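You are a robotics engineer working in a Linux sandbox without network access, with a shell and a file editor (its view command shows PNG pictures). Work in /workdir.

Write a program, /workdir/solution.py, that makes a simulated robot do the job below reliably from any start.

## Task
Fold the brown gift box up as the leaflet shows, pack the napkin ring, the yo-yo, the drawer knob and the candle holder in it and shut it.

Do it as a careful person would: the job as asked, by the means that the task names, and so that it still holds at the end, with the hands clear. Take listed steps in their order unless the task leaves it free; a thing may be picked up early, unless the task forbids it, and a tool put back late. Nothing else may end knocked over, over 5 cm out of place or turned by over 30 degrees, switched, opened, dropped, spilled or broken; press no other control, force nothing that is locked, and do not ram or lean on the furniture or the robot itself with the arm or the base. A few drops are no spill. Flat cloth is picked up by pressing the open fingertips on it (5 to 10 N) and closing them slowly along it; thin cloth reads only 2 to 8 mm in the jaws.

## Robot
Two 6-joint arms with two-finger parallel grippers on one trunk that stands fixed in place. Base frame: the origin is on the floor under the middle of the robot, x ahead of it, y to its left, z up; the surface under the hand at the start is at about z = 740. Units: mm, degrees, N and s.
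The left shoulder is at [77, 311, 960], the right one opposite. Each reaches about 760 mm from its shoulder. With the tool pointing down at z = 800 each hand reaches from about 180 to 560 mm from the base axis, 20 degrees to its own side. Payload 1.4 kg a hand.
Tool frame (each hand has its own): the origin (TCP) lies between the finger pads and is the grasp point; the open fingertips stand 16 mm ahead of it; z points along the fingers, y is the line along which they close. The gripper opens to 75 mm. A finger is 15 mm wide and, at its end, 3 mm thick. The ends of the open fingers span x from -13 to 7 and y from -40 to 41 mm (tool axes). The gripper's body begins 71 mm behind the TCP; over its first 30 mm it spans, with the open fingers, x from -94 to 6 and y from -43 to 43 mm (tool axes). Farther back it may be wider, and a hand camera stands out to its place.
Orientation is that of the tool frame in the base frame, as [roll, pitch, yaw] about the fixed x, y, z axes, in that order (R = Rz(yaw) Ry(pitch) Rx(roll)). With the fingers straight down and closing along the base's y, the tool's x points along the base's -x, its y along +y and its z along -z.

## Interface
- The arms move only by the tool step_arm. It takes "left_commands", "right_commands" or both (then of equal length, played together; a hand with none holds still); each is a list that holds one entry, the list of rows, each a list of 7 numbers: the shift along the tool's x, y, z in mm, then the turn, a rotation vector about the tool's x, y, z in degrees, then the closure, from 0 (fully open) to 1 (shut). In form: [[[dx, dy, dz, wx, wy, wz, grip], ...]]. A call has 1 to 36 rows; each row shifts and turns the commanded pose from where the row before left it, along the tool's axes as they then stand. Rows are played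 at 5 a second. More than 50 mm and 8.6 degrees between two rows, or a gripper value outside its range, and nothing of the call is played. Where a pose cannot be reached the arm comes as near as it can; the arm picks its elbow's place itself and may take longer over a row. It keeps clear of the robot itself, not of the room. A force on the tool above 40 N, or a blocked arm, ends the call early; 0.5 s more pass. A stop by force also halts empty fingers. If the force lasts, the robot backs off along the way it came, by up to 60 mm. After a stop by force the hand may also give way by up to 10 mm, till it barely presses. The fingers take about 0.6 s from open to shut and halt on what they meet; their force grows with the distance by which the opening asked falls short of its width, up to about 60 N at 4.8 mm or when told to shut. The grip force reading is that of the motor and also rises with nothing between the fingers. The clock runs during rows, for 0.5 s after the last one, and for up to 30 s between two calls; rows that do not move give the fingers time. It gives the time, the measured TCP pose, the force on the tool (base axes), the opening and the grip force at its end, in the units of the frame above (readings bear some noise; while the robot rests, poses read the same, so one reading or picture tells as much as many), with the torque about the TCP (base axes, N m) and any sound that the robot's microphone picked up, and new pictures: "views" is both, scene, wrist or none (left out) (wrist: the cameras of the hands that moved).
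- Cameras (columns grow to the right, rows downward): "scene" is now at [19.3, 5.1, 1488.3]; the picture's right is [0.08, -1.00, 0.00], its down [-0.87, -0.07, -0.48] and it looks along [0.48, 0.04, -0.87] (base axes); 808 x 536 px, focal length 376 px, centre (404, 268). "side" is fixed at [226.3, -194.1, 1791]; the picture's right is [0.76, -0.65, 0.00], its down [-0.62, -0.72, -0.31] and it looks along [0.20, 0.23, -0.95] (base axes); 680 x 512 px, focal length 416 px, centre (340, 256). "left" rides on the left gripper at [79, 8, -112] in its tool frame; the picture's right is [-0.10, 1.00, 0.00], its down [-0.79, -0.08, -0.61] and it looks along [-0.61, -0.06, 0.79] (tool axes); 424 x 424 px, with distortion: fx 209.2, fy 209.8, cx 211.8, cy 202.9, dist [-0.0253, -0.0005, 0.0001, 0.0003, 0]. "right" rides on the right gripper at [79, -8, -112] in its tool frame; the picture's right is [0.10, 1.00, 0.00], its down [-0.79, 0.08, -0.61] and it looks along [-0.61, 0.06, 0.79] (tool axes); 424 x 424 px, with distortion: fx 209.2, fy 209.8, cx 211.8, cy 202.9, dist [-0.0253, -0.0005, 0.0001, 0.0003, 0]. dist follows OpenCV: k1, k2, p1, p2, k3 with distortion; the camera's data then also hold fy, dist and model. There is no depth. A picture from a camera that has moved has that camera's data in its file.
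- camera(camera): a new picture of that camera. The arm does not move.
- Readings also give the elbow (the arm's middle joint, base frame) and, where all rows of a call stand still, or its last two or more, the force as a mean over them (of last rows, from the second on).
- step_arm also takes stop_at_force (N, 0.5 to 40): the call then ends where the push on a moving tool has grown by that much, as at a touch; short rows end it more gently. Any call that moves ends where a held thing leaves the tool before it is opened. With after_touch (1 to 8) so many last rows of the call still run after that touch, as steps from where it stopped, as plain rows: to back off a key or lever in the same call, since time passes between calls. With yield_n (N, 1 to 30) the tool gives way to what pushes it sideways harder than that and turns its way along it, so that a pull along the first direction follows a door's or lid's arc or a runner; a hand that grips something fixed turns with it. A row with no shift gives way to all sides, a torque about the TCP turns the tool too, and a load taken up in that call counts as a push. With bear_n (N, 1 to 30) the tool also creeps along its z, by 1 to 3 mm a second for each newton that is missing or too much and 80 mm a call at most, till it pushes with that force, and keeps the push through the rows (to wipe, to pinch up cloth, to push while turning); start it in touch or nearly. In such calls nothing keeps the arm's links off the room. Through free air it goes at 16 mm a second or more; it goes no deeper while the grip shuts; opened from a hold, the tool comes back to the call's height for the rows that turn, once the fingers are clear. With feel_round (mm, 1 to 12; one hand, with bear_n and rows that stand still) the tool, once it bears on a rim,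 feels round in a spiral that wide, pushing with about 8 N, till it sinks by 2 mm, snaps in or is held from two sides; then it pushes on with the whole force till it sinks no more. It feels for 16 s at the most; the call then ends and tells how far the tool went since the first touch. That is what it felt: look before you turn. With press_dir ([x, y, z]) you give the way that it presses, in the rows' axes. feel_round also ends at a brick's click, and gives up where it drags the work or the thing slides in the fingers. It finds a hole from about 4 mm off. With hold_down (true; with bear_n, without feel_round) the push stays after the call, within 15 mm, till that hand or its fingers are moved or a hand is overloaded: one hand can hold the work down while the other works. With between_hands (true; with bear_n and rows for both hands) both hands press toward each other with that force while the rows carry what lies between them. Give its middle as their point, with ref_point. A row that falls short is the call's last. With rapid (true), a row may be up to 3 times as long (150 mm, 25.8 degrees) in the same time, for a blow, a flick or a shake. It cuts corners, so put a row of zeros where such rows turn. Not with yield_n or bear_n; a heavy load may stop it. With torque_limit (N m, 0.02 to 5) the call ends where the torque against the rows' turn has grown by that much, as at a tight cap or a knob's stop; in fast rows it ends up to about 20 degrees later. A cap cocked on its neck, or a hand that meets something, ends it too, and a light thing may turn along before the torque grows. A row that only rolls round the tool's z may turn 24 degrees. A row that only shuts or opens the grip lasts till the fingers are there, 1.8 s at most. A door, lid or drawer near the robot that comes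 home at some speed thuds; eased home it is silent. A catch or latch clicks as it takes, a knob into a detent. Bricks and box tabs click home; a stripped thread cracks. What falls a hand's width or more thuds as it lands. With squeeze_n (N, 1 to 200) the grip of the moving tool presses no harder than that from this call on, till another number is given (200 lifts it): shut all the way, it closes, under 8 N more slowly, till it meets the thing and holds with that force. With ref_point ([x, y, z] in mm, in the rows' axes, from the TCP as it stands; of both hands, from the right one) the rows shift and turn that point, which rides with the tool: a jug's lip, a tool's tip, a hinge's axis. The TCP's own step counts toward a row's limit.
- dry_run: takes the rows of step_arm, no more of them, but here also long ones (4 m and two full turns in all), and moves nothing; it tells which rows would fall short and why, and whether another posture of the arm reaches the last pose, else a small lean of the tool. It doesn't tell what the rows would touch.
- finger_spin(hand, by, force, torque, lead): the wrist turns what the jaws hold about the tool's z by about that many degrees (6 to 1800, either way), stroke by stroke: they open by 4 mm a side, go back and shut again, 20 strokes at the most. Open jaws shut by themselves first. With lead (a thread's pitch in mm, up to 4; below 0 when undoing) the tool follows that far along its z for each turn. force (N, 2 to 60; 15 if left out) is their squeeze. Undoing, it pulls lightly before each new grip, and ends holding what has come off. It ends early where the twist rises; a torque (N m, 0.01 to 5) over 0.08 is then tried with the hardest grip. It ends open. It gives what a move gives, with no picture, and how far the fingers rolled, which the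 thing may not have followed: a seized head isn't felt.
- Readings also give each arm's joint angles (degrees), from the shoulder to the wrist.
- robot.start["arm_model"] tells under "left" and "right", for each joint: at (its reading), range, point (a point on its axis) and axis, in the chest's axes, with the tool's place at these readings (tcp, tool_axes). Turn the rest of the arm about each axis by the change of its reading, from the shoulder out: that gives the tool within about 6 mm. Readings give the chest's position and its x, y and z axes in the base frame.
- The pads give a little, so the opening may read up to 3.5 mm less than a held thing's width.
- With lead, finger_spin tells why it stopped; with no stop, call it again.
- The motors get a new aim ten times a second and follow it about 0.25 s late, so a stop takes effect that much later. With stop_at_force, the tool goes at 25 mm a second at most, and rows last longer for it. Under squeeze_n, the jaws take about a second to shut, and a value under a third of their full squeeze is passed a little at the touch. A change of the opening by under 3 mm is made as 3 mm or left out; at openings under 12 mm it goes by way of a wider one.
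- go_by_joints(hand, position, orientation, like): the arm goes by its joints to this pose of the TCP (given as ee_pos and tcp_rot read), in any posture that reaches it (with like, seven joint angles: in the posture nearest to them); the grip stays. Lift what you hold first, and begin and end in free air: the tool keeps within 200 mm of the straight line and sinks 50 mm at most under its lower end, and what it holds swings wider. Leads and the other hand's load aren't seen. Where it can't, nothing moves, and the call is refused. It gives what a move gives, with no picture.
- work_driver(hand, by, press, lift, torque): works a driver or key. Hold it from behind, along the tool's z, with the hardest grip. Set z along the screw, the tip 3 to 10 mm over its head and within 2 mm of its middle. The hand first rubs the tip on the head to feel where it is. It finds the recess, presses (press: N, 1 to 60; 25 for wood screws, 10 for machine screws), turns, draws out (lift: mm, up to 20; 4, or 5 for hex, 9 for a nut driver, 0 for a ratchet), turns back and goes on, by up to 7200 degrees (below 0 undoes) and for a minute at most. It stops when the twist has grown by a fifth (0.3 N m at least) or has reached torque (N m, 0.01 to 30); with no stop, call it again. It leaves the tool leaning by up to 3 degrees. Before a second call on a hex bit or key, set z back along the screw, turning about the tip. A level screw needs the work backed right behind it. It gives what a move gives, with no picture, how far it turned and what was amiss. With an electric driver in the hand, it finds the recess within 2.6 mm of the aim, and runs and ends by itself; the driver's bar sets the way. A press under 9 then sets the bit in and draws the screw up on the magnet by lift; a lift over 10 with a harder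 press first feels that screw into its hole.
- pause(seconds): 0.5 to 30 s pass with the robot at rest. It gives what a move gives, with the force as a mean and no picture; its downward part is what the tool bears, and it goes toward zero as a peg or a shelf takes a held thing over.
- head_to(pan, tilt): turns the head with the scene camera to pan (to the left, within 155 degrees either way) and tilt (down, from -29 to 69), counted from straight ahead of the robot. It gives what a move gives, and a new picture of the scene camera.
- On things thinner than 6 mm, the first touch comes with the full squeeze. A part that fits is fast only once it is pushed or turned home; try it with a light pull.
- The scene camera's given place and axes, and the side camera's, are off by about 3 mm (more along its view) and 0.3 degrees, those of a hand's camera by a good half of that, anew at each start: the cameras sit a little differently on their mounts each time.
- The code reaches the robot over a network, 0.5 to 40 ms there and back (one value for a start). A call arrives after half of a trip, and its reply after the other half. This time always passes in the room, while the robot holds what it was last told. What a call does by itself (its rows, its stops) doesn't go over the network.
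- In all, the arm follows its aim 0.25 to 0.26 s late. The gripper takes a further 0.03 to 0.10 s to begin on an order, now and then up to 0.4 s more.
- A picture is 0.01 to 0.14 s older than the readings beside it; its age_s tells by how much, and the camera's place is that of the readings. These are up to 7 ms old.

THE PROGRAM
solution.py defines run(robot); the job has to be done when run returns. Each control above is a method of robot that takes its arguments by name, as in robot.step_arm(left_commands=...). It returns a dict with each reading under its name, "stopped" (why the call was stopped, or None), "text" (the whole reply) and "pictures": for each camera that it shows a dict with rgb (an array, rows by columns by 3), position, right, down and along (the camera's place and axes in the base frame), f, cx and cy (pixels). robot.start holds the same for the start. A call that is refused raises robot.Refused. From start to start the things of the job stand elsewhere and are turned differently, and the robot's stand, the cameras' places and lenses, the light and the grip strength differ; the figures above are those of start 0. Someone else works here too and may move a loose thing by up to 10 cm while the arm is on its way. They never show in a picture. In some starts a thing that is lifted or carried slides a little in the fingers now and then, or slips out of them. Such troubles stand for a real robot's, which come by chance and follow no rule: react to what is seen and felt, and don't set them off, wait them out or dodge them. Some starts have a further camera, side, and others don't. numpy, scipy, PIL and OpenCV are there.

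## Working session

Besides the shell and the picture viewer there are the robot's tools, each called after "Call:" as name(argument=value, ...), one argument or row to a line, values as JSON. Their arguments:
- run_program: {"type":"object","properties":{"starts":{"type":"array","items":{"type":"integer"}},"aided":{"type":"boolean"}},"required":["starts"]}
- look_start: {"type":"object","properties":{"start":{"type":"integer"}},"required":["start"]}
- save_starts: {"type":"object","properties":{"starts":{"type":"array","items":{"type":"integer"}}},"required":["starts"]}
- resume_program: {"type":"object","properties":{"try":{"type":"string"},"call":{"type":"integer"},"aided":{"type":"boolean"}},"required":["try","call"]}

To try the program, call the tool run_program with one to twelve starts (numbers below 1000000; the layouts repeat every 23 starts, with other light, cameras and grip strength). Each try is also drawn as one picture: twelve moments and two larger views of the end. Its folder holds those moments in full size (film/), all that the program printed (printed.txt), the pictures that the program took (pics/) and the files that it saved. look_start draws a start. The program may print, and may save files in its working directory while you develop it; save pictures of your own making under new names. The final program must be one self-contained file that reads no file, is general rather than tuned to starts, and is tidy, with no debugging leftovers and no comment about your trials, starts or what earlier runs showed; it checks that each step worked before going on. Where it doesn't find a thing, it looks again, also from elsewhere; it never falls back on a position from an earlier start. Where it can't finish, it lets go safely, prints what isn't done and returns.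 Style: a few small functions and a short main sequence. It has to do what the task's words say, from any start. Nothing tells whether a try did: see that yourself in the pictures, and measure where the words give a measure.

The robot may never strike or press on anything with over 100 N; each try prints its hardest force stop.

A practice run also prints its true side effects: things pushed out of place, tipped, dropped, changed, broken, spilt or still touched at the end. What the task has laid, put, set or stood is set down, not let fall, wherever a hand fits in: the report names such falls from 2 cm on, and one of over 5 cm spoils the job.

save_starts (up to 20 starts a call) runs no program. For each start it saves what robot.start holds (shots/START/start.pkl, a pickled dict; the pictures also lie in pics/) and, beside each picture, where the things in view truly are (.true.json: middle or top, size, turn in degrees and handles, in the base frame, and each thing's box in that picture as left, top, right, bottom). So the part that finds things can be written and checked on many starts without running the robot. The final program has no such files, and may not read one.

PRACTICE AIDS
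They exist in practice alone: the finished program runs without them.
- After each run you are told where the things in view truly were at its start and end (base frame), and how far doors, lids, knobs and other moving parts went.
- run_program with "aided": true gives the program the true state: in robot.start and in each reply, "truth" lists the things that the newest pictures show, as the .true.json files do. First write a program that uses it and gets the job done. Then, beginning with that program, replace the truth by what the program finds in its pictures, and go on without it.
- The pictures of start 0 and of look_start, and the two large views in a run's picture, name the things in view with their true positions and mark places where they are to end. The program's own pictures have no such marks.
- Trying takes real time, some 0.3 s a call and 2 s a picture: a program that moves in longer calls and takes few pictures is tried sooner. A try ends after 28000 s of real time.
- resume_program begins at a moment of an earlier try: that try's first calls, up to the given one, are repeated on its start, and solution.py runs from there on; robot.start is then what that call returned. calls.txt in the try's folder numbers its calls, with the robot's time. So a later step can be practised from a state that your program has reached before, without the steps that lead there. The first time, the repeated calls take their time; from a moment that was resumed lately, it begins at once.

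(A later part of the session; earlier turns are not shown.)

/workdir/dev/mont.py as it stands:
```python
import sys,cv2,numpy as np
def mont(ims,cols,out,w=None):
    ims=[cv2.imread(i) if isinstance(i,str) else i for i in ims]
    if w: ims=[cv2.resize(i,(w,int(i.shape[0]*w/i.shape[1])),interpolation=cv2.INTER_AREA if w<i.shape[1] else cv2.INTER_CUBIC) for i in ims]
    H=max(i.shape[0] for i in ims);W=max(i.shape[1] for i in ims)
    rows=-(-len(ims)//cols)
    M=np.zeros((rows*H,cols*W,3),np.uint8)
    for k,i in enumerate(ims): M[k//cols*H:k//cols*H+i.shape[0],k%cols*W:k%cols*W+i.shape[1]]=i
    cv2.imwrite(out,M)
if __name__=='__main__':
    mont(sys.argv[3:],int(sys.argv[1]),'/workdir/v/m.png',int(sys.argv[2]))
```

View /workdir/v/m.png

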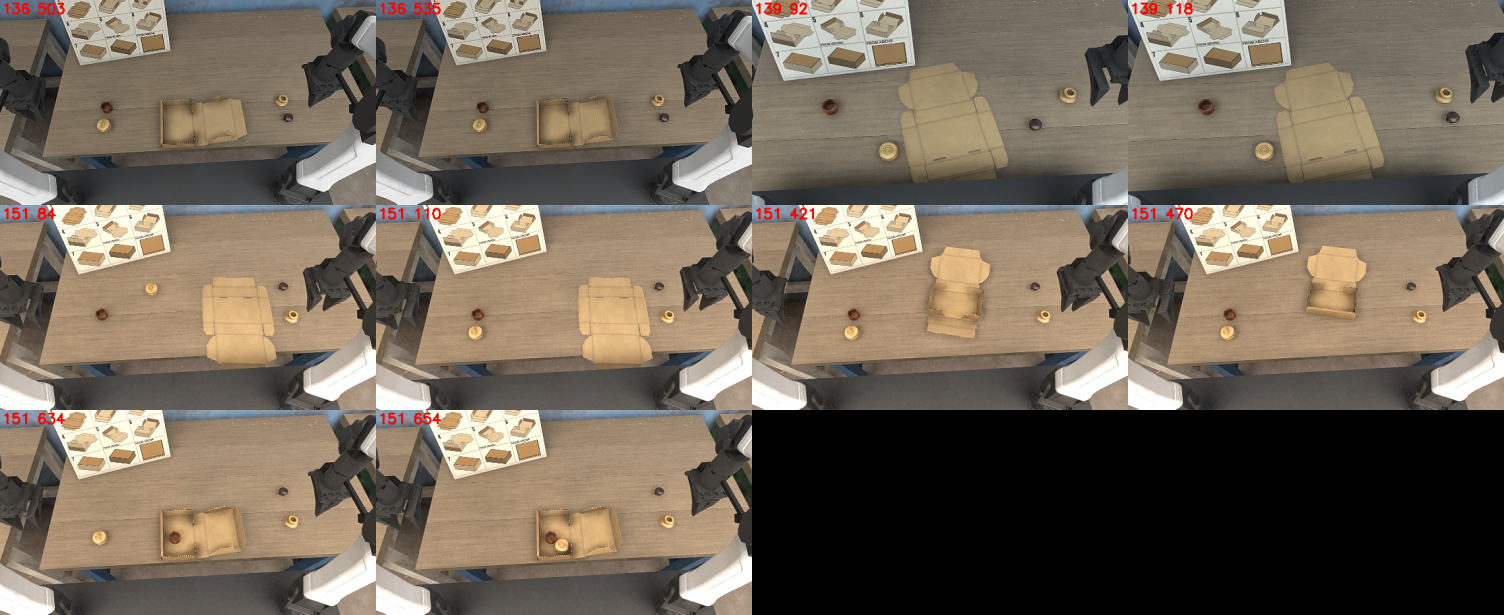

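```bash
cd /workdir && cat > dev/stops.py <<'EOF'
import glob,cv2,sys,numpy as np
sys.path.insert(0,'/workdir/dev')
from mont import mont
ims=[]
for d in sorted(glob.glob(f'/workdir/runs/{sys.argv[1]}_*')):
    L=[l.split() for l in open(d+'/calls.txt') if l[0].isdigit()]
    cams=[int(l[0]) for l in L if l[-1] in ('camera','head_to')]
    allp=[f for f in sorted(glob.glob(d+'/pics/*.png'), key=lambda f:int(f.split('/')[-1].split('_')[0]))][-len(cams):]
    sc=[(c,f) for c,f in zip(cams,allp) if 'scene' in f]
    done=set()
    for c in [int(l[0]) for l in L if l[-1]=='go_by_joints']:
        i=min(k for k in range(len(sc)) if sc[k][0]>c)
        if i in done: continue
        done.add(i)
        for k in (i-1,i):
            im=cv2.imread(sc[k][1])[110:400,130:700]; cv2.putText(im,f"{d.split('start')[-1]} call {sc[k][0]}",(3,20),0,.7,(0,0,255),2); ims.append(cv2.resize(im,None,fx=.66,fy=.66,interpolation=cv2.INTER_AREA))
mont(ims,4,'/workdir/v/m.png')
EOF
python3 dev/stops.py 159
```

```text
(no output)
```

View /workdir/v/m.png

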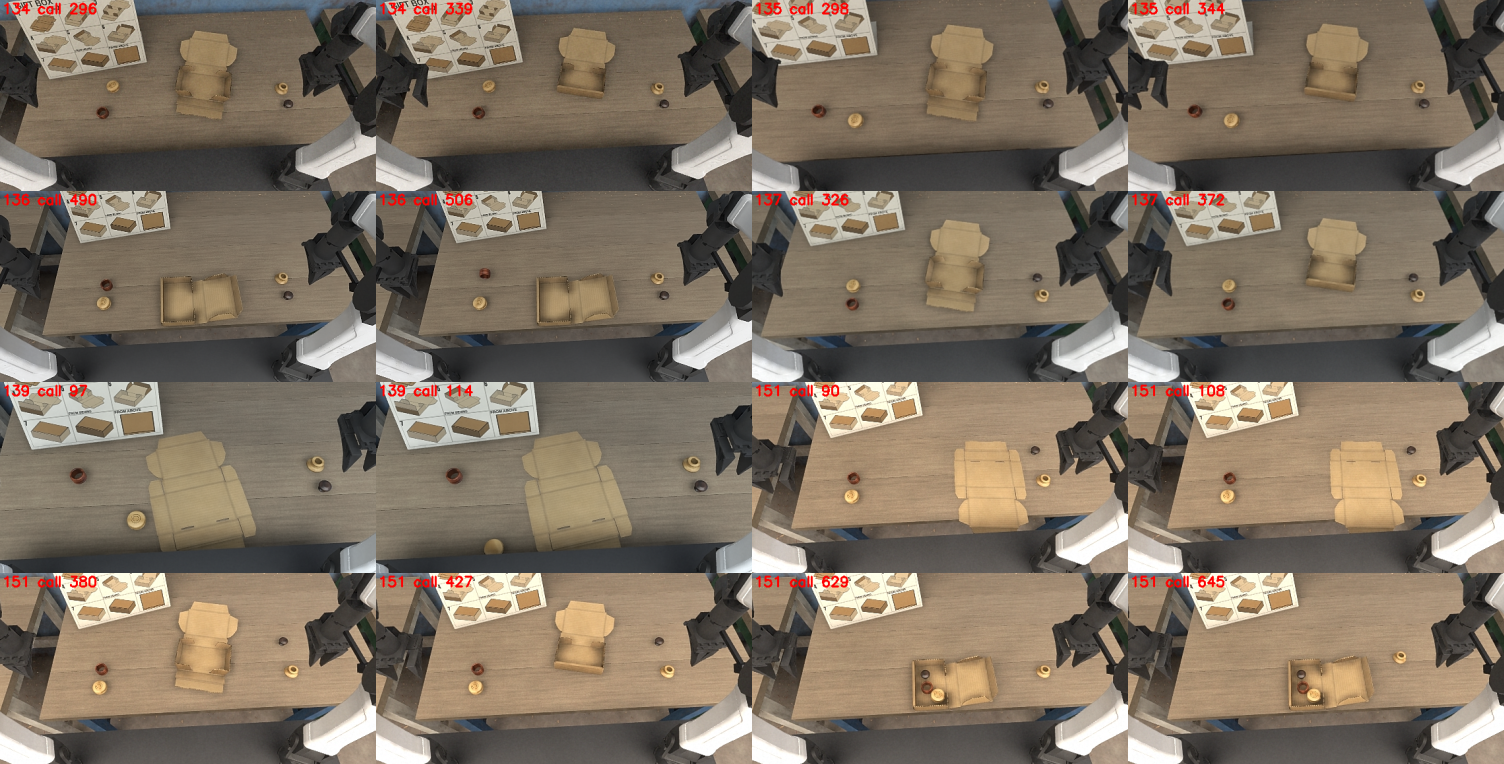

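Call:
run_program(
  starts=[144,145,146,148,149,150,152,153,154,155,156,174],
)

```text
start 144: the program ran to its end; ended at 1322 s after 752 calls; force stops 0; side effects: none; picture: runs/160_start144/film.png
truly, at the start (base frame, mm): brown gift box middle [452.0, -10.0, 741.0], turned -70.0 degrees; napkin ring middle [436.0, 200.0, 754.0], turned -112.0 degrees; brown gift box inside top [454.0, -10.0, 743.0], turned -70.0 degrees; yo-yo middle [306.0, 176.0, 754.0], turned -39.0 degrees; drawer knob middle [434.0, -240.0, 753.0], turned 69.0 degrees; candle holder middle [449.0, -375.0, 753.0], turned -159.0 degrees; brown gift box left front ear middle [332.0, 67.0, 741.0], turned to -0.0 degrees (shut 90.0, open 0.0); brown gift box left side middle [413.0, 97.0, 741.0], turned to 0.0 degrees (shut 90.0, open 0.0); brown gift box right front ear middle [410.0, -147.0, 741.0], turned to -0.0 degrees (shut 90.0, open 0.0); brown gift box front wall middle [373.0, -39.0, 741.0], turned to -0.0 degrees (shut 90.0, open 0.0); brown gift box wall top middle [349.0, -48.0, 741.0], turned to -0.0 degrees (shut 90.0, open 0.0); brown gift box inner wall middle [325.0, -57.0, 741.0], turned to 0.0 degrees (shut 90.0, open 0.0); brown gift box right side middle [491.0, -118.0, 741.0], turned to 0.0 degrees (shut 90.0, open 0.0); brown gift box left back ear middle [492.0, 125.0, 741.0], turned to 0.0 degrees (shut 90.0, open 0.0); brown gift box back wall middle [531.0, 18.0, 741.0], turned to -0.0 degrees (shut 90.0, open 0.0); brown gift box right back ear middle [570.0, -89.0, 741.0], turned to 0.0 degrees (shut 90.0, open 0.0)
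truly, at the end (base frame, mm): brown gift box middle [347.0, 8.0, 741.0], turned 179.0 degrees; napkin ring middle [335.0, 23.0, 757.0], turned -172.0 degrees; brown gift box inside top [347.0, 6.0, 743.0], turned 179.0 degrees; yo-yo middle [294.0, 0.0, 757.0], turned 2.0 degrees; candle holder middle [367.0, -18.0, 756.0], turned 147.0 degrees; brown gift box wall top middle [348.0, 67.0, 787.0], turned to 84.6 degrees (shut 90.0, open 0.0); brown gift box front wall middle [348.0, 70.0, 764.0], turned to 89.4 degrees (shut 90.0, open 0.0); brown gift box inner wall middle [348.0, 63.0, 765.0], turned to 94.4 degrees (shut 90.0, open 0.0); brown gift box lid flap middle [348.0, 58.0, 768.0], turned to 86.7 degrees (shut 90.0, open 0.0); brown gift box back wall middle [346.0, -55.0, 764.0], turned to 87.2 degrees (shut 90.0, open 0.0); brown gift box left front ear middle [411.0, 66.0, 764.0], turned to 89.6 degrees (shut 90.0, open 0.0); brown gift box right back ear middle [280.0, -49.0, 764.0], turned to 89.4 degrees (shut 90.0, open 0.0); brown gift box left back ear middle [412.0, -51.0, 764.0], turned to 89.4 degrees (shut 90.0, open 0.0); brown gift box lid middle [347.0, 1.0, 786.0], turned to 92.8 degrees (shut 90.0, open 0.0); brown gift box right side middle [255.0, 9.0, 764.0], turned to 89.2 degrees (shut 90.0, open 0.0); brown gift box right lid wing middle [263.0, 5.0, 770.0], turned to 101.0 degrees (shut 90.0, open 0.0)
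truly, parts that move: brown gift box left front ear turns from 90 (shut) to 0 (open) degrees: -0 at the start, -16.6 to 164.9 on the way, 89.6 at the end; brown gift box left side turns from 90 (shut) to 0 (open) degrees: 0 at the start, -0.1 to 142.2 on the way, 89.2 at the end; brown gift box right front ear turns from 90 (shut) to 0 (open) degrees: -0 at the start, -16.4 to 162.9 on the way, 89.6 at the end; brown gift box front wall turns from 90 (shut) to 0 (open) degrees: -0 at the start, -0 to 90.6 on the way, 89.4 at the end; brown gift box wall top turns from 90 (shut) to 0 (open) degrees: -0 at the start, -0 to 84.6 on the way, 84.6 at the end; brown gift box inner wall turns from 90 (shut) to 0 (open) degrees: 0 at the start, 0 to 110.6 on the way, 94.4 at the end; brown gift box right side turns from 90 (shut) to 0 (open) degrees: 0 at the start, -0.1 to 142.2 on the way, 89.2 at the end; brown gift box left back ear turns from 90 (shut) to 0 (open) degrees: 0 at the start, -16.5 to 167 on the way, 89.4 at the end
The box is folded, packed and shut.

start 145: the program ran to its end; ended at 1197 s after 648 calls; force stops 0; side effects: none; picture: runs/160_start145/film.png
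truly, at the start (base frame, mm): brown gift box middle [462.0, -139.0, 741.0], turned -79.0 degrees; napkin ring middle [344.0, 166.0, 754.0], turned 171.0 degrees; brown gift box inside top [463.0, -139.0, 743.0], turned -79.0 degrees; yo-yo middle [488.0, 110.0, 754.0], turned -29.0 degrees; drawer knob middle [591.0, -323.0, 753.0], turned 5.0 degrees; candle holder middle [499.0, -349.0, 753.0], turned -103.0 degrees; brown gift box left front ear middle [354.0, -45.0, 741.0], turned to -0.0 degrees (shut 90.0, open 0.0); brown gift box left side middle [439.0, -28.0, 741.0], turned to 0.0 degrees (shut 90.0, open 0.0); brown gift box inner wall middle [329.0, -166.0, 741.0], turned to 0.0 degrees (shut 90.0, open 0.0); brown gift box right front ear middle [399.0, -268.0, 741.0], turned to -0.0 degrees (shut 90.0, open 0.0); brown gift box wall top middle [354.0, -161.0, 741.0], turned to -0.0 degrees (shut 90.0, open 0.0); brown gift box front wall middle [379.0, -156.0, 741.0], turned to -0.0 degrees (shut 90.0, open 0.0); brown gift box right side middle [484.0, -251.0, 741.0], turned to 0.0 degrees (shut 90.0, open 0.0); brown gift box left back ear middle [521.0, -11.0, 741.0], turned to 0.0 degrees (shut 90.0, open 0.0); brown gift box right back ear middle [566.0, -235.0, 741.0], turned to 0.0 degrees (shut 90.0, open 0.0); brown gift box back wall middle [544.0, -123.0, 741.0], turned to -0.0 degrees (shut 90.0, open 0.0)
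truly, at the end (base frame, mm): brown gift box middle [339.0, -1.0, 741.0], turned -179.0 degrees; napkin ring middle [328.0, 15.0, 757.0], turned 115.0 degrees; brown gift box inside top [339.0, -2.0, 743.0], turned -179.0 degrees; yo-yo middle [291.0, -14.0, 757.0], turned 17.0 degrees; drawer knob middle [378.0, 22.0, 756.0], turned -78.0 degrees; candle holder middle [361.0, -23.0, 756.0], turned -155.0 degrees; brown gift box wall top middle [338.0, 58.0, 786.0], turned to 90.8 degrees (shut 90.0, open 0.0); brown gift box back wall middle [341.0, -63.0, 764.0], turned to 87.3 degrees (shut 90.0, open 0.0); brown gift box right back ear middle [274.0, -60.0, 764.0], turned to 89.4 degrees (shut 90.0, open 0.0); brown gift box front wall middle [338.0, 61.0, 764.0], turned to 89.3 degrees (shut 90.0, open 0.0); brown gift box inner wall middle [338.0, 54.0, 764.0], turned to 88.3 degrees (shut 90.0, open 0.0); brown gift box lid flap middle [338.0, 50.0, 766.0], turned to 85.9 degrees (shut 90.0, open 0.0); brown gift box left front ear middle [401.0, 59.0, 764.0], turned to 89.6 degrees (shut 90.0, open 0.0); brown gift box left back ear middle [407.0, -58.0, 764.0], turned to 89.4 degrees (shut 90.0, open 0.0); brown gift box lid middle [339.0, -8.0, 785.0], turned to 93.7 degrees (shut 90.0, open 0.0); brown gift box right lid wing middle [255.0, -7.0, 769.0], turned to 98.9 degrees (shut 90.0, open 0.0)
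truly, parts that move: brown gift box left front ear turns from 90 (shut) to 0 (open) degrees: -0 at the start, -20.8 to 164.5 on the way, 89.6 at the end; brown gift box left side turns from 90 (shut) to 0 (open) degrees: 0 at the start, -0.1 to 143.8 on the way, 89.3 at the end; brown gift box inner wall turns from 90 (shut) to 0 (open) degrees: 0 at the start, 0 to 108.2 on the way, 88.3 at the end; brown gift box right front ear turns from 90 (shut) to 0 (open) degrees: -0 at the start, -12.3 to 161.7 on the way, 89.6 at the end; brown gift box wall top turns from 90 (shut) to 0 (open) degrees: -0 at the start, -0 to 97.6 on the way, 90.8 at the end; brown gift box front wall turns from 90 (shut) to 0 (open) degrees: -0 at the start, -0 to 90.6 on the way, 89.3 at the end; brown gift box right side turns from 90 (shut) to 0 (open) degrees: 0 at the start, -0.1 to 140.3 on the way, 89.3 at the end; brown gift box left back ear turns from 90 (shut) to 0 (open) degrees: 0 at the start, -20.8 to 167.3 on the way, 89.4 at the end
The box is folded, packed and shut.

start 146: the program ran to its end; ended at 1171 s after 630 calls; force stops 0; side effects: none; picture: runs/160_start146/film.png
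truly, at the start (base frame, mm): brown gift box middle [331.0, 11.0, 741.0], turned -94.0 degrees; napkin ring middle [407.0, 230.0, 754.0], turned -12.0 degrees; brown gift box inside top [333.0, 11.0, 743.0], turned -94.0 degrees; yo-yo middle [282.0, 300.0, 754.0], turned 101.0 degrees; drawer knob middle [238.0, -162.0, 753.0], turned 57.0 degrees; candle holder middle [342.0, -235.0, 753.0], turned 2.0 degrees; brown gift box left front ear middle [252.0, 131.0, 741.0], turned to -0.0 degrees (shut 90.0, open 0.0); brown gift box left side middle [338.0, 125.0, 741.0], turned to 0.0 degrees (shut 90.0, open 0.0); brown gift box right front ear middle [237.0, -97.0, 741.0], turned to -0.0 degrees (shut 90.0, open 0.0); brown gift box right side middle [324.0, -103.0, 741.0], turned to 0.0 degrees (shut 90.0, open 0.0); brown gift box front wall middle [247.0, 17.0, 741.0], turned to -0.0 degrees (shut 90.0, open 0.0); brown gift box wall top middle [221.0, 18.0, 741.0], turned to -0.0 degrees (shut 90.0, open 0.0); brown gift box inner wall middle [196.0, 20.0, 741.0], turned to 0.0 degrees (shut 90.0, open 0.0); brown gift box left back ear middle [422.0, 120.0, 741.0], turned to 0.0 degrees (shut 90.0, open 0.0); brown gift box right back ear middle [407.0, -108.0, 741.0], turned to 0.0 degrees (shut 90.0, open 0.0); brown gift box back wall middle [415.0, 6.0, 741.0], turned to -0.0 degrees (shut 90.0, open 0.0)
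truly, at the end (base frame, mm): brown gift box middle [337.0, 8.0, 741.0], turned -180.0 degrees; napkin ring middle [320.0, 31.0, 757.0], turned -65.0 degrees; brown gift box inside top [337.0, 6.0, 743.0], turned -180.0 degrees; yo-yo middle [283.0, -4.0, 757.0], turned 178.0 degrees; drawer knob middle [378.0, 25.0, 756.0], turned -7.0 degrees; candle holder middle [358.0, -18.0, 756.0], turned -38.0 degrees; box leaflet middle [653.0, 390.0, 873.0], turned -82.0 degrees; brown gift box wall top middle [337.0, 67.0, 787.0], turned to 89.2 degrees (shut 90.0, open 0.0); brown gift box front wall middle [337.0, 70.0, 764.0], turned to 89.3 degrees (shut 90.0, open 0.0); brown gift box right front ear middle [274.0, 66.0, 764.0], turned to 89.6 degrees (shut 90.0, open 0.0); brown gift box inner wall middle [337.0, 63.0, 764.0], turned to 89.9 degrees (shut 90.0, open 0.0); brown gift box back wall middle [338.0, -55.0, 764.0], turned to 87.3 degrees (shut 90.0, open 0.0); brown gift box lid flap middle [337.0, 58.0, 767.0], turned to 86.0 degrees (shut 90.0, open 0.0); brown gift box right back ear middle [271.0, -51.0, 764.0], turned to 89.4 degrees (shut 90.0, open 0.0); brown gift box left front ear middle [400.0, 67.0, 764.0], turned to 89.6 degrees (shut 90.0, open 0.0); brown gift box left back ear middle [404.0, -50.0, 764.0], turned to 89.4 degrees (shut 90.0, open 0.0)
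truly, parts that move: brown gift box left front ear turns from 90 (shut) to 0 (open) degrees: -0 at the start, -17.5 to 165.4 on the way, 89.6 at the end; brown gift box left side turns from 90 (shut) to 0 (open) degrees: 0 at the start, -0.1 to 142.6 on the way, 89.5 at the end; brown gift box right front ear turns from 90 (shut) to 0 (open) degrees: -0 at the start, -9.7 to 164.1 on the way, 89.6 at the end; brown gift box right side turns from 90 (shut) to 0 (open) degrees: 0 at the start, -0.1 to 139.3 on the way, 89.3 at the end; brown gift box front wall turns from 90 (shut) to 0 (open) degrees: -0 at the start, -0 to 90 on the way, 89.3 at the end; brown gift box wall top turns from 90 (shut) to 0 (open) degrees: -0 at the start, -0 to 97.9 on the way, 89.2 at the end; brown gift box inner wall turns from 90 (shut) to 0 (open) degrees: 0 at the start, 0 to 107.6 on the way, 89.9 at the end; brown gift box left back ear turns from 90 (shut) to 0 (open) degrees: 0 at the start, -17.5 to 170.5 on the way, 89.4 at the end
The box is folded, packed and shut.

start 148: the program ran to its end; ended at 1146 s after 594 calls; force stops 0; side effects: none; picture: runs/160_start148/film.png
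truly, at the start (base frame, mm): brown gift box middle [418.0, 91.0, 741.0], turned -111.0 degrees; napkin ring middle [473.0, 356.0, 754.0], turned -132.0 degrees; brown gift box inside top [420.0, 90.0, 743.0], turned -111.0 degrees; yo-yo middle [306.0, 279.0, 754.0], turned -171.0 degrees; drawer knob middle [349.0, -119.0, 753.0], turned -106.0 degrees; candle holder middle [442.0, -123.0, 753.0], turned -132.0 degrees; brown gift box right front ear middle [296.0, 17.0, 741.0], turned to -0.0 degrees (shut 90.0, open 0.0); brown gift box right side middle [376.0, -15.0, 741.0], turned to 0.0 degrees (shut 90.0, open 0.0); brown gift box left front ear middle [379.0, 229.0, 741.0], turned to -0.0 degrees (shut 90.0, open 0.0); brown gift box wall top middle [315.0, 131.0, 741.0], turned to -0.0 degrees (shut 90.0, open 0.0); brown gift box inner wall middle [292.0, 141.0, 741.0], turned to 0.0 degrees (shut 90.0, open 0.0); brown gift box front wall middle [339.0, 122.0, 741.0], turned to -0.0 degrees (shut 90.0, open 0.0); brown gift box left side middle [460.0, 197.0, 741.0], turned to 0.0 degrees (shut 90.0, open 0.0); brown gift box right back ear middle [454.0, -46.0, 741.0], turned to 0.0 degrees (shut 90.0, open 0.0); brown gift box left back ear middle [537.0, 166.0, 741.0], turned to 0.0 degrees (shut 90.0, open 0.0); brown gift box back wall middle [496.0, 60.0, 741.0], turned to -0.0 degrees (shut 90.0, open 0.0)
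truly, at the end (base frame, mm): brown gift box middle [337.0, 0.0, 741.0], turned 180.0 degrees; brown gift box inside top [337.0, -2.0, 743.0], turned 180.0 degrees; yo-yo middle [287.0, -12.0, 757.0], turned -127.0 degrees; candle holder middle [359.0, -22.0, 756.0], turned 175.0 degrees; box leaflet middle [666.0, 426.0, 873.0], turned -79.0 degrees; brown gift box back wall middle [337.0, -63.0, 764.0], turned to 87.2 degrees (shut 90.0, open 0.0); brown gift box wall top middle [337.0, 59.0, 787.0], turned to 88.4 degrees (shut 90.0, open 0.0); brown gift box right back ear middle [270.0, -58.0, 764.0], turned to 89.3 degrees (shut 90.0, open 0.0); brown gift box front wall middle [337.0, 62.0, 764.0], turned to 89.3 degrees (shut 90.0, open 0.0); brown gift box right front ear middle [274.0, 59.0, 764.0], turned to 89.6 degrees (shut 90.0, open 0.0); brown gift box inner wall middle [337.0, 55.0, 765.0], turned to 90.7 degrees (shut 90.0, open 0.0); brown gift box left back ear middle [403.0, -59.0, 764.0], turned to 89.3 degrees (shut 90.0, open 0.0); brown gift box lid flap middle [337.0, 50.0, 768.0], turned to 86.4 degrees (shut 90.0, open 0.0); brown gift box left front ear middle [400.0, 58.0, 764.0], turned to 89.6 degrees (shut 90.0, open 0.0); brown gift box lid middle [337.0, -7.0, 786.0], turned to 93.1 degrees (shut 90.0, open 0.0); brown gift box right lid wing middle [252.0, -4.0, 770.0], turned to 98.3 degrees (shut 90.0, open 0.0)
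truly, parts that move: brown gift box right front ear turns from 90 (shut) to 0 (open) degrees: -0 at the start, -12.6 to 162.2 on the way, 89.6 at the end; brown gift box right side turns from 90 (shut) to 0 (open) degrees: 0 at the start, -0.1 to 140.6 on the way, 89.2 at the end; brown gift box left front ear turns from 90 (shut) to 0 (open) degrees: -0 at the start, -16.3 to 163.3 on the way, 89.6 at the end; brown gift box wall top turns from 90 (shut) to 0 (open) degrees: -0 at the start, -0 to 96.5 on the way, 88.4 at the end; brown gift box inner wall turns from 90 (shut) to 0 (open) degrees: 0 at the start, 0 to 111.3 on the way, 90.7 at the end; brown gift box front wall turns from 90 (shut) to 0 (open) degrees: -0 at the start, -0 to 90.6 on the way, 89.3 at the end; brown gift box left side turns from 90 (shut) to 0 (open) degrees: 0 at the start, -0.1 to 142.1 on the way, 89.2 at the end; brown gift box right back ear turns from 90 (shut) to 0 (open) degrees: 0 at the start, -12.6 to 162.8 on the way, 89.3 at the end
The box is folded, packed and shut.

start 149: the program ran to its end; ended at 1234 s after 669 calls; force stops 0; side effects: none; picture: runs/160_start149/film.png
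truly, at the start (base frame, mm): brown gift box middle [311.0, -63.0, 741.0], turned -62.0 degrees; napkin ring middle [501.0, 224.0, 754.0], turned 48.0 degrees; brown gift box inside top [312.0, -62.0, 743.0], turned -62.0 degrees; yo-yo middle [214.0, 181.0, 754.0], turned 46.0 degrees; drawer knob middle [299.0, -266.0, 753.0], turned 71.0 degrees; candle holder middle [237.0, -376.0, 753.0], turned 147.0 degrees; brown gift box right front ear middle [288.0, -204.0, 741.0], turned to -0.0 degrees (shut 90.0, open 0.0); brown gift box right side middle [365.0, -164.0, 741.0], turned to 0.0 degrees (shut 90.0, open 0.0); brown gift box left back ear middle [330.0, 77.0, 741.0], turned to 0.0 degrees (shut 90.0, open 0.0); brown gift box left lid wing middle [408.0, 107.0, 741.0], turned to 0.0 degrees (shut 90.0, open 0.0); brown gift box left side middle [257.0, 38.0, 741.0], turned to 0.0 degrees (shut 90.0, open 0.0); brown gift box front wall middle [236.0, -103.0, 741.0], turned to -0.0 degrees (shut 90.0, open 0.0); brown gift box right back ear middle [438.0, -124.0, 741.0], turned to 0.0 degrees (shut 90.0, open 0.0); brown gift box wall top middle [214.0, -115.0, 741.0], turned to -0.0 degrees (shut 90.0, open 0.0); brown gift box inner wall middle [191.0, -127.0, 741.0], turned to 0.0 degrees (shut 90.0, open 0.0); brown gift box back wall middle [385.0, -23.0, 741.0], turned to -0.0 degrees (shut 90.0, open 0.0)
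truly, at the end (base frame, mm): brown gift box middle [343.0, 2.0, 741.0], turned -179.0 degrees; napkin ring middle [330.0, 16.0, 757.0], turned -8.0 degrees; brown gift box inside top [343.0, 0.0, 743.0], turned -179.0 degrees; yo-yo middle [287.0, -9.0, 757.0], turned 93.0 degrees; drawer knob middle [385.0, 17.0, 756.0], turned 13.0 degrees; candle holder middle [365.0, -21.0, 756.0], turned 99.0 degrees; brown gift box wall top middle [342.0, 60.0, 787.0], turned to 89.4 degrees (shut 90.0, open 0.0); box leaflet middle [675.0, 330.0, 873.0], turned -82.0 degrees; brown gift box front wall middle [342.0, 64.0, 764.0], turned to 89.3 degrees (shut 90.0, open 0.0); brown gift box back wall middle [344.0, -61.0, 764.0], turned to 87.3 degrees (shut 90.0, open 0.0); brown gift box right front ear middle [279.0, 59.0, 764.0], turned to 89.6 degrees (shut 90.0, open 0.0); brown gift box right back ear middle [278.0, -58.0, 764.0], turned to 89.4 degrees (shut 90.0, open 0.0); brown gift box inner wall middle [342.0, 56.0, 764.0], turned to 89.7 degrees (shut 90.0, open 0.0); brown gift box lid flap middle [342.0, 52.0, 767.0], turned to 86.2 degrees (shut 90.0, open 0.0); brown gift box left front ear middle [405.0, 61.0, 764.0], turned to 89.6 degrees (shut 90.0, open 0.0); brown gift box left back ear middle [411.0, -55.0, 764.0], turned to 89.3 degrees (shut 90.0, open 0.0)
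truly, parts that move: brown gift box right front ear turns from 90 (shut) to 0 (open) degrees: -0 at the start, -12.8 to 160.2 on the way, 89.6 at the end; brown gift box right side turns from 90 (shut) to 0 (open) degrees: 0 at the start, -0.1 to 140.7 on the way, 89.3 at the end; brown gift box left back ear turns from 90 (shut) to 0 (open) degrees: 0 at the start, -15.1 to 168.3 on the way, 89.3 at the end; brown gift box left lid wing turns from 90 (shut) to 0 (open) degrees: 0 at the start, 0 to 172 on the way, 102.3 at the end; brown gift box left side turns from 90 (shut) to 0 (open) degrees: 0 at the start, -0.1 to 141.7 on the way, 89.3 at the end; brown gift box front wall turns from 90 (shut) to 0 (open) degrees: -0 at the start, -0 to 90.4 on the way, 89.3 at the end; brown gift box right back ear turns from 90 (shut) to 0 (open) degrees: 0 at the start, -12.8 to 166 on the way, 89.4 at the end; brown gift box wall top turns from 90 (shut) to 0 (open) degrees: -0 at the start, -0.4 to 97.7 on the way, 89.4 at the end
The box is folded, packed and shut.

start 150: the program ran to its end; ended at 1298 s after 709 calls; force stops 0; side effects: none; picture: runs/160_start150/film.png
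truly, at the start (base frame, mm): brown gift box middle [280.0, 52.0, 741.0], turned -119.0 degrees; napkin ring middle [295.0, 262.0, 754.0], turned -172.0 degrees; brown gift box inside top [281.0, 51.0, 743.0], turned -119.0 degrees; yo-yo middle [206.0, 269.0, 754.0], turned 16.0 degrees; drawer knob middle [192.0, -165.0, 753.0], turned -90.0 degrees; candle holder middle [376.0, -268.0, 753.0], turned 165.0 degrees; brown gift box right back ear middle [298.0, -89.0, 741.0], turned to 0.0 degrees (shut 90.0, open 0.0); brown gift box right lid wing middle [375.0, -120.0, 741.0], turned to 0.0 degrees (shut 90.0, open 0.0); brown gift box right side middle [225.0, -48.0, 741.0], turned to 0.0 degrees (shut 90.0, open 0.0); brown gift box back wall middle [354.0, 11.0, 741.0], turned to -0.0 degrees (shut 90.0, open 0.0); brown gift box lid middle [423.0, -28.0, 741.0], turned to -0.0 degrees (shut 90.0, open 0.0); brown gift box left side middle [335.0, 151.0, 741.0], turned to 0.0 degrees (shut 90.0, open 0.0); brown gift box left front ear middle [259.0, 193.0, 741.0], turned to -0.0 degrees (shut 90.0, open 0.0); brown gift box lid flap middle [488.0, -64.0, 741.0], turned to 0.0 degrees (shut 90.0, open 0.0); brown gift box front wall middle [206.0, 92.0, 741.0], turned to -0.0 degrees (shut 90.0, open 0.0); brown gift box left back ear middle [408.0, 111.0, 741.0], turned to 0.0 degrees (shut 90.0, open 0.0)
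truly, at the end (base frame, mm): brown gift box middle [335.0, -9.0, 741.0], turned -180.0 degrees; napkin ring middle [323.0, 11.0, 757.0], turned 131.0 degrees; brown gift box inside top [335.0, -11.0, 743.0], turned -180.0 degrees; yo-yo middle [284.0, -15.0, 757.0], turned 48.0 degrees; drawer knob middle [374.0, 13.0, 756.0], turned -160.0 degrees; candle holder middle [352.0, -38.0, 756.0], turned 112.0 degrees; brown gift box back wall middle [335.0, -72.0, 764.0], turned to 87.0 degrees (shut 90.0, open 0.0); brown gift box wall top middle [335.0, 49.0, 786.0], turned to 91.0 degrees (shut 90.0, open 0.0); brown gift box right back ear middle [268.0, -68.0, 764.0], turned to 89.3 degrees (shut 90.0, open 0.0); brown gift box front wall middle [335.0, 53.0, 764.0], turned to 89.3 degrees (shut 90.0, open 0.0); brown gift box inner wall middle [335.0, 46.0, 764.0], turned to 88.1 degrees (shut 90.0, open 0.0); brown gift box lid flap middle [335.0, 41.0, 772.0], turned to 88.3 degrees (shut 90.0, open 0.0); brown gift box left back ear middle [401.0, -68.0, 764.0], turned to 89.3 degrees (shut 90.0, open 0.0); brown gift box left front ear middle [398.0, 49.0, 764.0], turned to 89.6 degrees (shut 90.0, open 0.0); box leaflet middle [719.0, 371.0, 873.0], turned -79.0 degrees; brown gift box lid middle [335.0, -16.0, 789.0], turned to 90.8 degrees (shut 90.0, open 0.0)
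truly, parts that move: brown gift box right back ear turns from 90 (shut) to 0 (open) degrees: 0 at the start, -11 to 169.3 on the way, 89.3 at the end; brown gift box right lid wing turns from 90 (shut) to 0 (open) degrees: 0 at the start, 0 to 172 on the way, 102.4 at the end; brown gift box right side turns from 90 (shut) to 0 (open) degrees: 0 at the start, -0.1 to 139.7 on the way, 89.2 at the end; brown gift box back wall turns from 90 (shut) to 0 (open) degrees: -0 at the start, -0.2 to 90.6 on the way, 87 at the end; brown gift box lid turns from 90 (shut) to 0 (open) degrees: -0 at the start, -0.5 to 90.8 on the way, 90.8 at the end; brown gift box left side turns from 90 (shut) to 0 (open) degrees: 0 at the start, -0.1 to 143.4 on the way, 89.4 at the end; brown gift box left front ear turns from 90 (shut) to 0 (open) degrees: -0 at the start, -19.7 to 163.2 on the way, 89.6 at the end; brown gift box lid flap turns from 90 (shut) to 0 (open) degrees: 0 at the start, 0 to 99.8 on the way, 88.3 at the end
Trouble: the jaws missed a thing
Trouble: an arm was stopped
Trouble: an arm was stopped
The box is folded, packed and shut.

start 152: the program ran to its end; ended at 1190 s after 645 calls; force stops 0; side effects: none; picture: runs/160_start152/film.png
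truly, at the start (base frame, mm): brown gift box middle [387.0, -31.0, 741.0], turned -119.0 degrees; napkin ring middle [293.0, -229.0, 754.0], turned -51.0 degrees; brown gift box inside top [389.0, -32.0, 743.0], turned -119.0 degrees; yo-yo middle [253.0, 168.0, 754.0], turned -18.0 degrees; drawer knob middle [326.0, -345.0, 753.0], turned 6.0 degrees; candle holder middle [450.0, -303.0, 753.0], turned 127.0 degrees; brown gift box inner wall middle [269.0, 35.0, 741.0], turned to 0.0 degrees (shut 90.0, open 0.0); brown gift box wall top middle [291.0, 23.0, 741.0], turned to -0.0 degrees (shut 90.0, open 0.0); brown gift box front wall middle [314.0, 10.0, 741.0], turned to -0.0 degrees (shut 90.0, open 0.0); brown gift box right front ear middle [256.0, -88.0, 741.0], turned to -0.0 degrees (shut 90.0, open 0.0); brown gift box left front ear middle [367.0, 111.0, 741.0], turned to -0.0 degrees (shut 90.0, open 0.0); brown gift box right side middle [332.0, -130.0, 741.0], turned to 0.0 degrees (shut 90.0, open 0.0); brown gift box right back ear middle [405.0, -171.0, 741.0], turned to 0.0 degrees (shut 90.0, open 0.0); brown gift box left side middle [443.0, 69.0, 741.0], turned to 0.0 degrees (shut 90.0, open 0.0); brown gift box right lid wing middle [482.0, -202.0, 741.0], turned to 0.0 degrees (shut 90.0, open 0.0); brown gift box back wall middle [461.0, -72.0, 741.0], turned to -0.0 degrees (shut 90.0, open 0.0)
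truly, at the end (base frame, mm): brown gift box middle [349.0, 9.0, 741.0], turned 180.0 degrees; napkin ring middle [338.0, 23.0, 757.0], turned -108.0 degrees; brown gift box inside top [349.0, 8.0, 743.0], turned 180.0 degrees; yo-yo middle [300.0, -5.0, 757.0], turned 28.0 degrees; drawer knob middle [389.0, 33.0, 756.0], turned -57.0 degrees; candle holder middle [369.0, -16.0, 756.0], turned 80.0 degrees; brown gift box wall top middle [349.0, 68.0, 787.0], turned to 89.2 degrees (shut 90.0, open 0.0); brown gift box front wall middle [349.0, 71.0, 764.0], turned to 89.3 degrees (shut 90.0, open 0.0); brown gift box right front ear middle [286.0, 68.0, 764.0], turned to 89.6 degrees (shut 90.0, open 0.0); brown gift box back wall middle [348.0, -53.0, 764.0], turned to 87.3 degrees (shut 90.0, open 0.0); brown gift box inner wall middle [349.0, 64.0, 764.0], turned to 89.9 degrees (shut 90.0, open 0.0); brown gift box right back ear middle [282.0, -49.0, 764.0], turned to 89.4 degrees (shut 90.0, open 0.0); brown gift box lid flap middle [349.0, 60.0, 765.0], turned to 85.4 degrees (shut 90.0, open 0.0); brown gift box left front ear middle [412.0, 67.0, 764.0], turned to 89.6 degrees (shut 90.0, open 0.0); brown gift box left back ear middle [415.0, -50.0, 764.0], turned to 89.4 degrees (shut 90.0, open 0.0); box leaflet middle [721.0, 294.0, 873.0], turned -74.0 degrees
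truly, parts that move: brown gift box inner wall turns from 90 (shut) to 0 (open) degrees: 0 at the start, 0 to 109.7 on the way, 89.9 at the end; brown gift box wall top turns from 90 (shut) to 0 (open) degrees: -0 at the start, -0 to 97.7 on the way, 89.2 at the end; brown gift box front wall turns from 90 (shut) to 0 (open) degrees: -0 at the start, -0 to 90.2 on the way, 89.3 at the end; brown gift box right front ear turns from 90 (shut) to 0 (open) degrees: -0 at the start, -7.9 to 161 on the way, 89.6 at the end; brown gift box left front ear turns from 90 (shut) to 0 (open) degrees: -0 at the start, -13.6 to 162.1 on the way, 89.6 at the end; brown gift box right side turns from 90 (shut) to 0 (open) degrees: 0 at the start, -0.1 to 138.3 on the way, 89.4 at the end; brown gift box right back ear turns from 90 (shut) to 0 (open) degrees: 0 at the start, -7.9 to 166.4 on the way, 89.4 at the end; brown gift box left side turns from 90 (shut) to 0 (open) degrees: 0 at the start, -0.1 to 141.1 on the way, 89.4 at the end
The box is folded, packed and shut.

start 153: the program ran to its end; ended at 1239 s after 659 calls; force stops 0; side effects: none; picture: runs/160_start153/film.png
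truly, at the start (base frame, mm): brown gift box middle [348.0, -73.0, 741.0], turned -58.0 degrees; napkin ring middle [460.0, 213.0, 754.0], turned 16.0 degrees; brown gift box inside top [349.0, -72.0, 743.0], turned -58.0 degrees; yo-yo middle [300.0, 140.0, 754.0], turned -84.0 degrees; drawer knob middle [253.0, -382.0, 753.0], turned -121.0 degrees; candle holder middle [321.0, -287.0, 753.0], turned -94.0 degrees; brown gift box left back ear middle [358.0, 68.0, 741.0], turned to 0.0 degrees (shut 90.0, open 0.0); brown gift box left side middle [287.0, 24.0, 741.0], turned to 0.0 degrees (shut 90.0, open 0.0); brown gift box left lid wing middle [434.0, 103.0, 741.0], turned to 0.0 degrees (shut 90.0, open 0.0); brown gift box back wall middle [419.0, -28.0, 741.0], turned to -0.0 degrees (shut 90.0, open 0.0); brown gift box left front ear middle [214.0, -22.0, 741.0], turned to -0.0 degrees (shut 90.0, open 0.0); brown gift box lid middle [486.0, 14.0, 741.0], turned to -0.0 degrees (shut 90.0, open 0.0); brown gift box right front ear middle [335.0, -215.0, 741.0], turned to -0.0 degrees (shut 90.0, open 0.0); brown gift box front wall middle [276.0, -117.0, 741.0], turned to -0.0 degrees (shut 90.0, open 0.0); brown gift box right side middle [408.0, -169.0, 741.0], turned to 0.0 degrees (shut 90.0, open 0.0); brown gift box wall top middle [254.0, -131.0, 741.0], turned to -0.0 degrees (shut 90.0, open 0.0)
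truly, at the end (base frame, mm): brown gift box middle [343.0, -4.0, 741.0], turned -179.0 degrees; napkin ring middle [328.0, 17.0, 757.0], turned -33.0 degrees; brown gift box inside top [343.0, -5.0, 743.0], turned -179.0 degrees; yo-yo middle [293.0, -14.0, 757.0], turned -40.0 degrees; drawer knob middle [388.0, 17.0, 756.0], turned 176.0 degrees; candle holder middle [365.0, -28.0, 756.0], turned -147.0 degrees; box leaflet middle [674.0, 338.0, 873.0], turned -81.0 degrees; brown gift box back wall middle [344.0, -66.0, 764.0], turned to 87.2 degrees (shut 90.0, open 0.0); brown gift box wall top middle [343.0, 55.0, 787.0], turned to 83.9 degrees (shut 90.0, open 0.0); brown gift box right back ear middle [277.0, -63.0, 764.0], turned to 89.3 degrees (shut 90.0, open 0.0); brown gift box front wall middle [343.0, 58.0, 764.0], turned to 89.4 degrees (shut 90.0, open 0.0); brown gift box right front ear middle [279.0, 54.0, 764.0], turned to 89.6 degrees (shut 90.0, open 0.0); brown gift box inner wall middle [343.0, 51.0, 765.0], turned to 95.2 degrees (shut 90.0, open 0.0); brown gift box lid flap middle [343.0, 47.0, 769.0], turned to 87.0 degrees (shut 90.0, open 0.0); brown gift box left back ear middle [410.0, -61.0, 764.0], turned to 89.4 degrees (shut 90.0, open 0.0); brown gift box left front ear middle [406.0, 55.0, 764.0], turned to 89.6 degrees (shut 90.0, open 0.0)
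truly, parts that move: brown gift box left back ear turns from 90 (shut) to 0 (open) degrees: 0 at the start, -15.1 to 167.5 on the way, 89.4 at the end; brown gift box left side turns from 90 (shut) to 0 (open) degrees: 0 at the start, -0.1 to 141.8 on the way, 89.1 at the end; brown gift box left lid wing turns from 90 (shut) to 0 (open) degrees: 0 at the start, 0 to 172 on the way, 98.8 at the end; brown gift box back wall turns from 90 (shut) to 0 (open) degrees: -0 at the start, -0.2 to 90.6 on the way, 87.2 at the end; brown gift box left front ear turns from 90 (shut) to 0 (open) degrees: -0 at the start, -15.2 to 163.3 on the way, 89.6 at the end; brown gift box lid turns from 90 (shut) to 0 (open) degrees: -0 at the start, -0.8 to 92.5 on the way, 92.5 at the end; brown gift box right front ear turns from 90 (shut) to 0 (open) degrees: -0 at the start, -14.6 to 161.3 on the way, 89.6 at the end; brown gift box front wall turns from 90 (shut) to 0 (open) degrees: -0 at the start, -0 to 90.6 on the way, 89.4 at the end
Trouble: a thing is no longer where it was
The box is folded, packed and shut.

start 154: the program ran to its end; ended at 1152 s after 598 calls; force stops 0; side effects: none; picture: runs/160_start154/film.png
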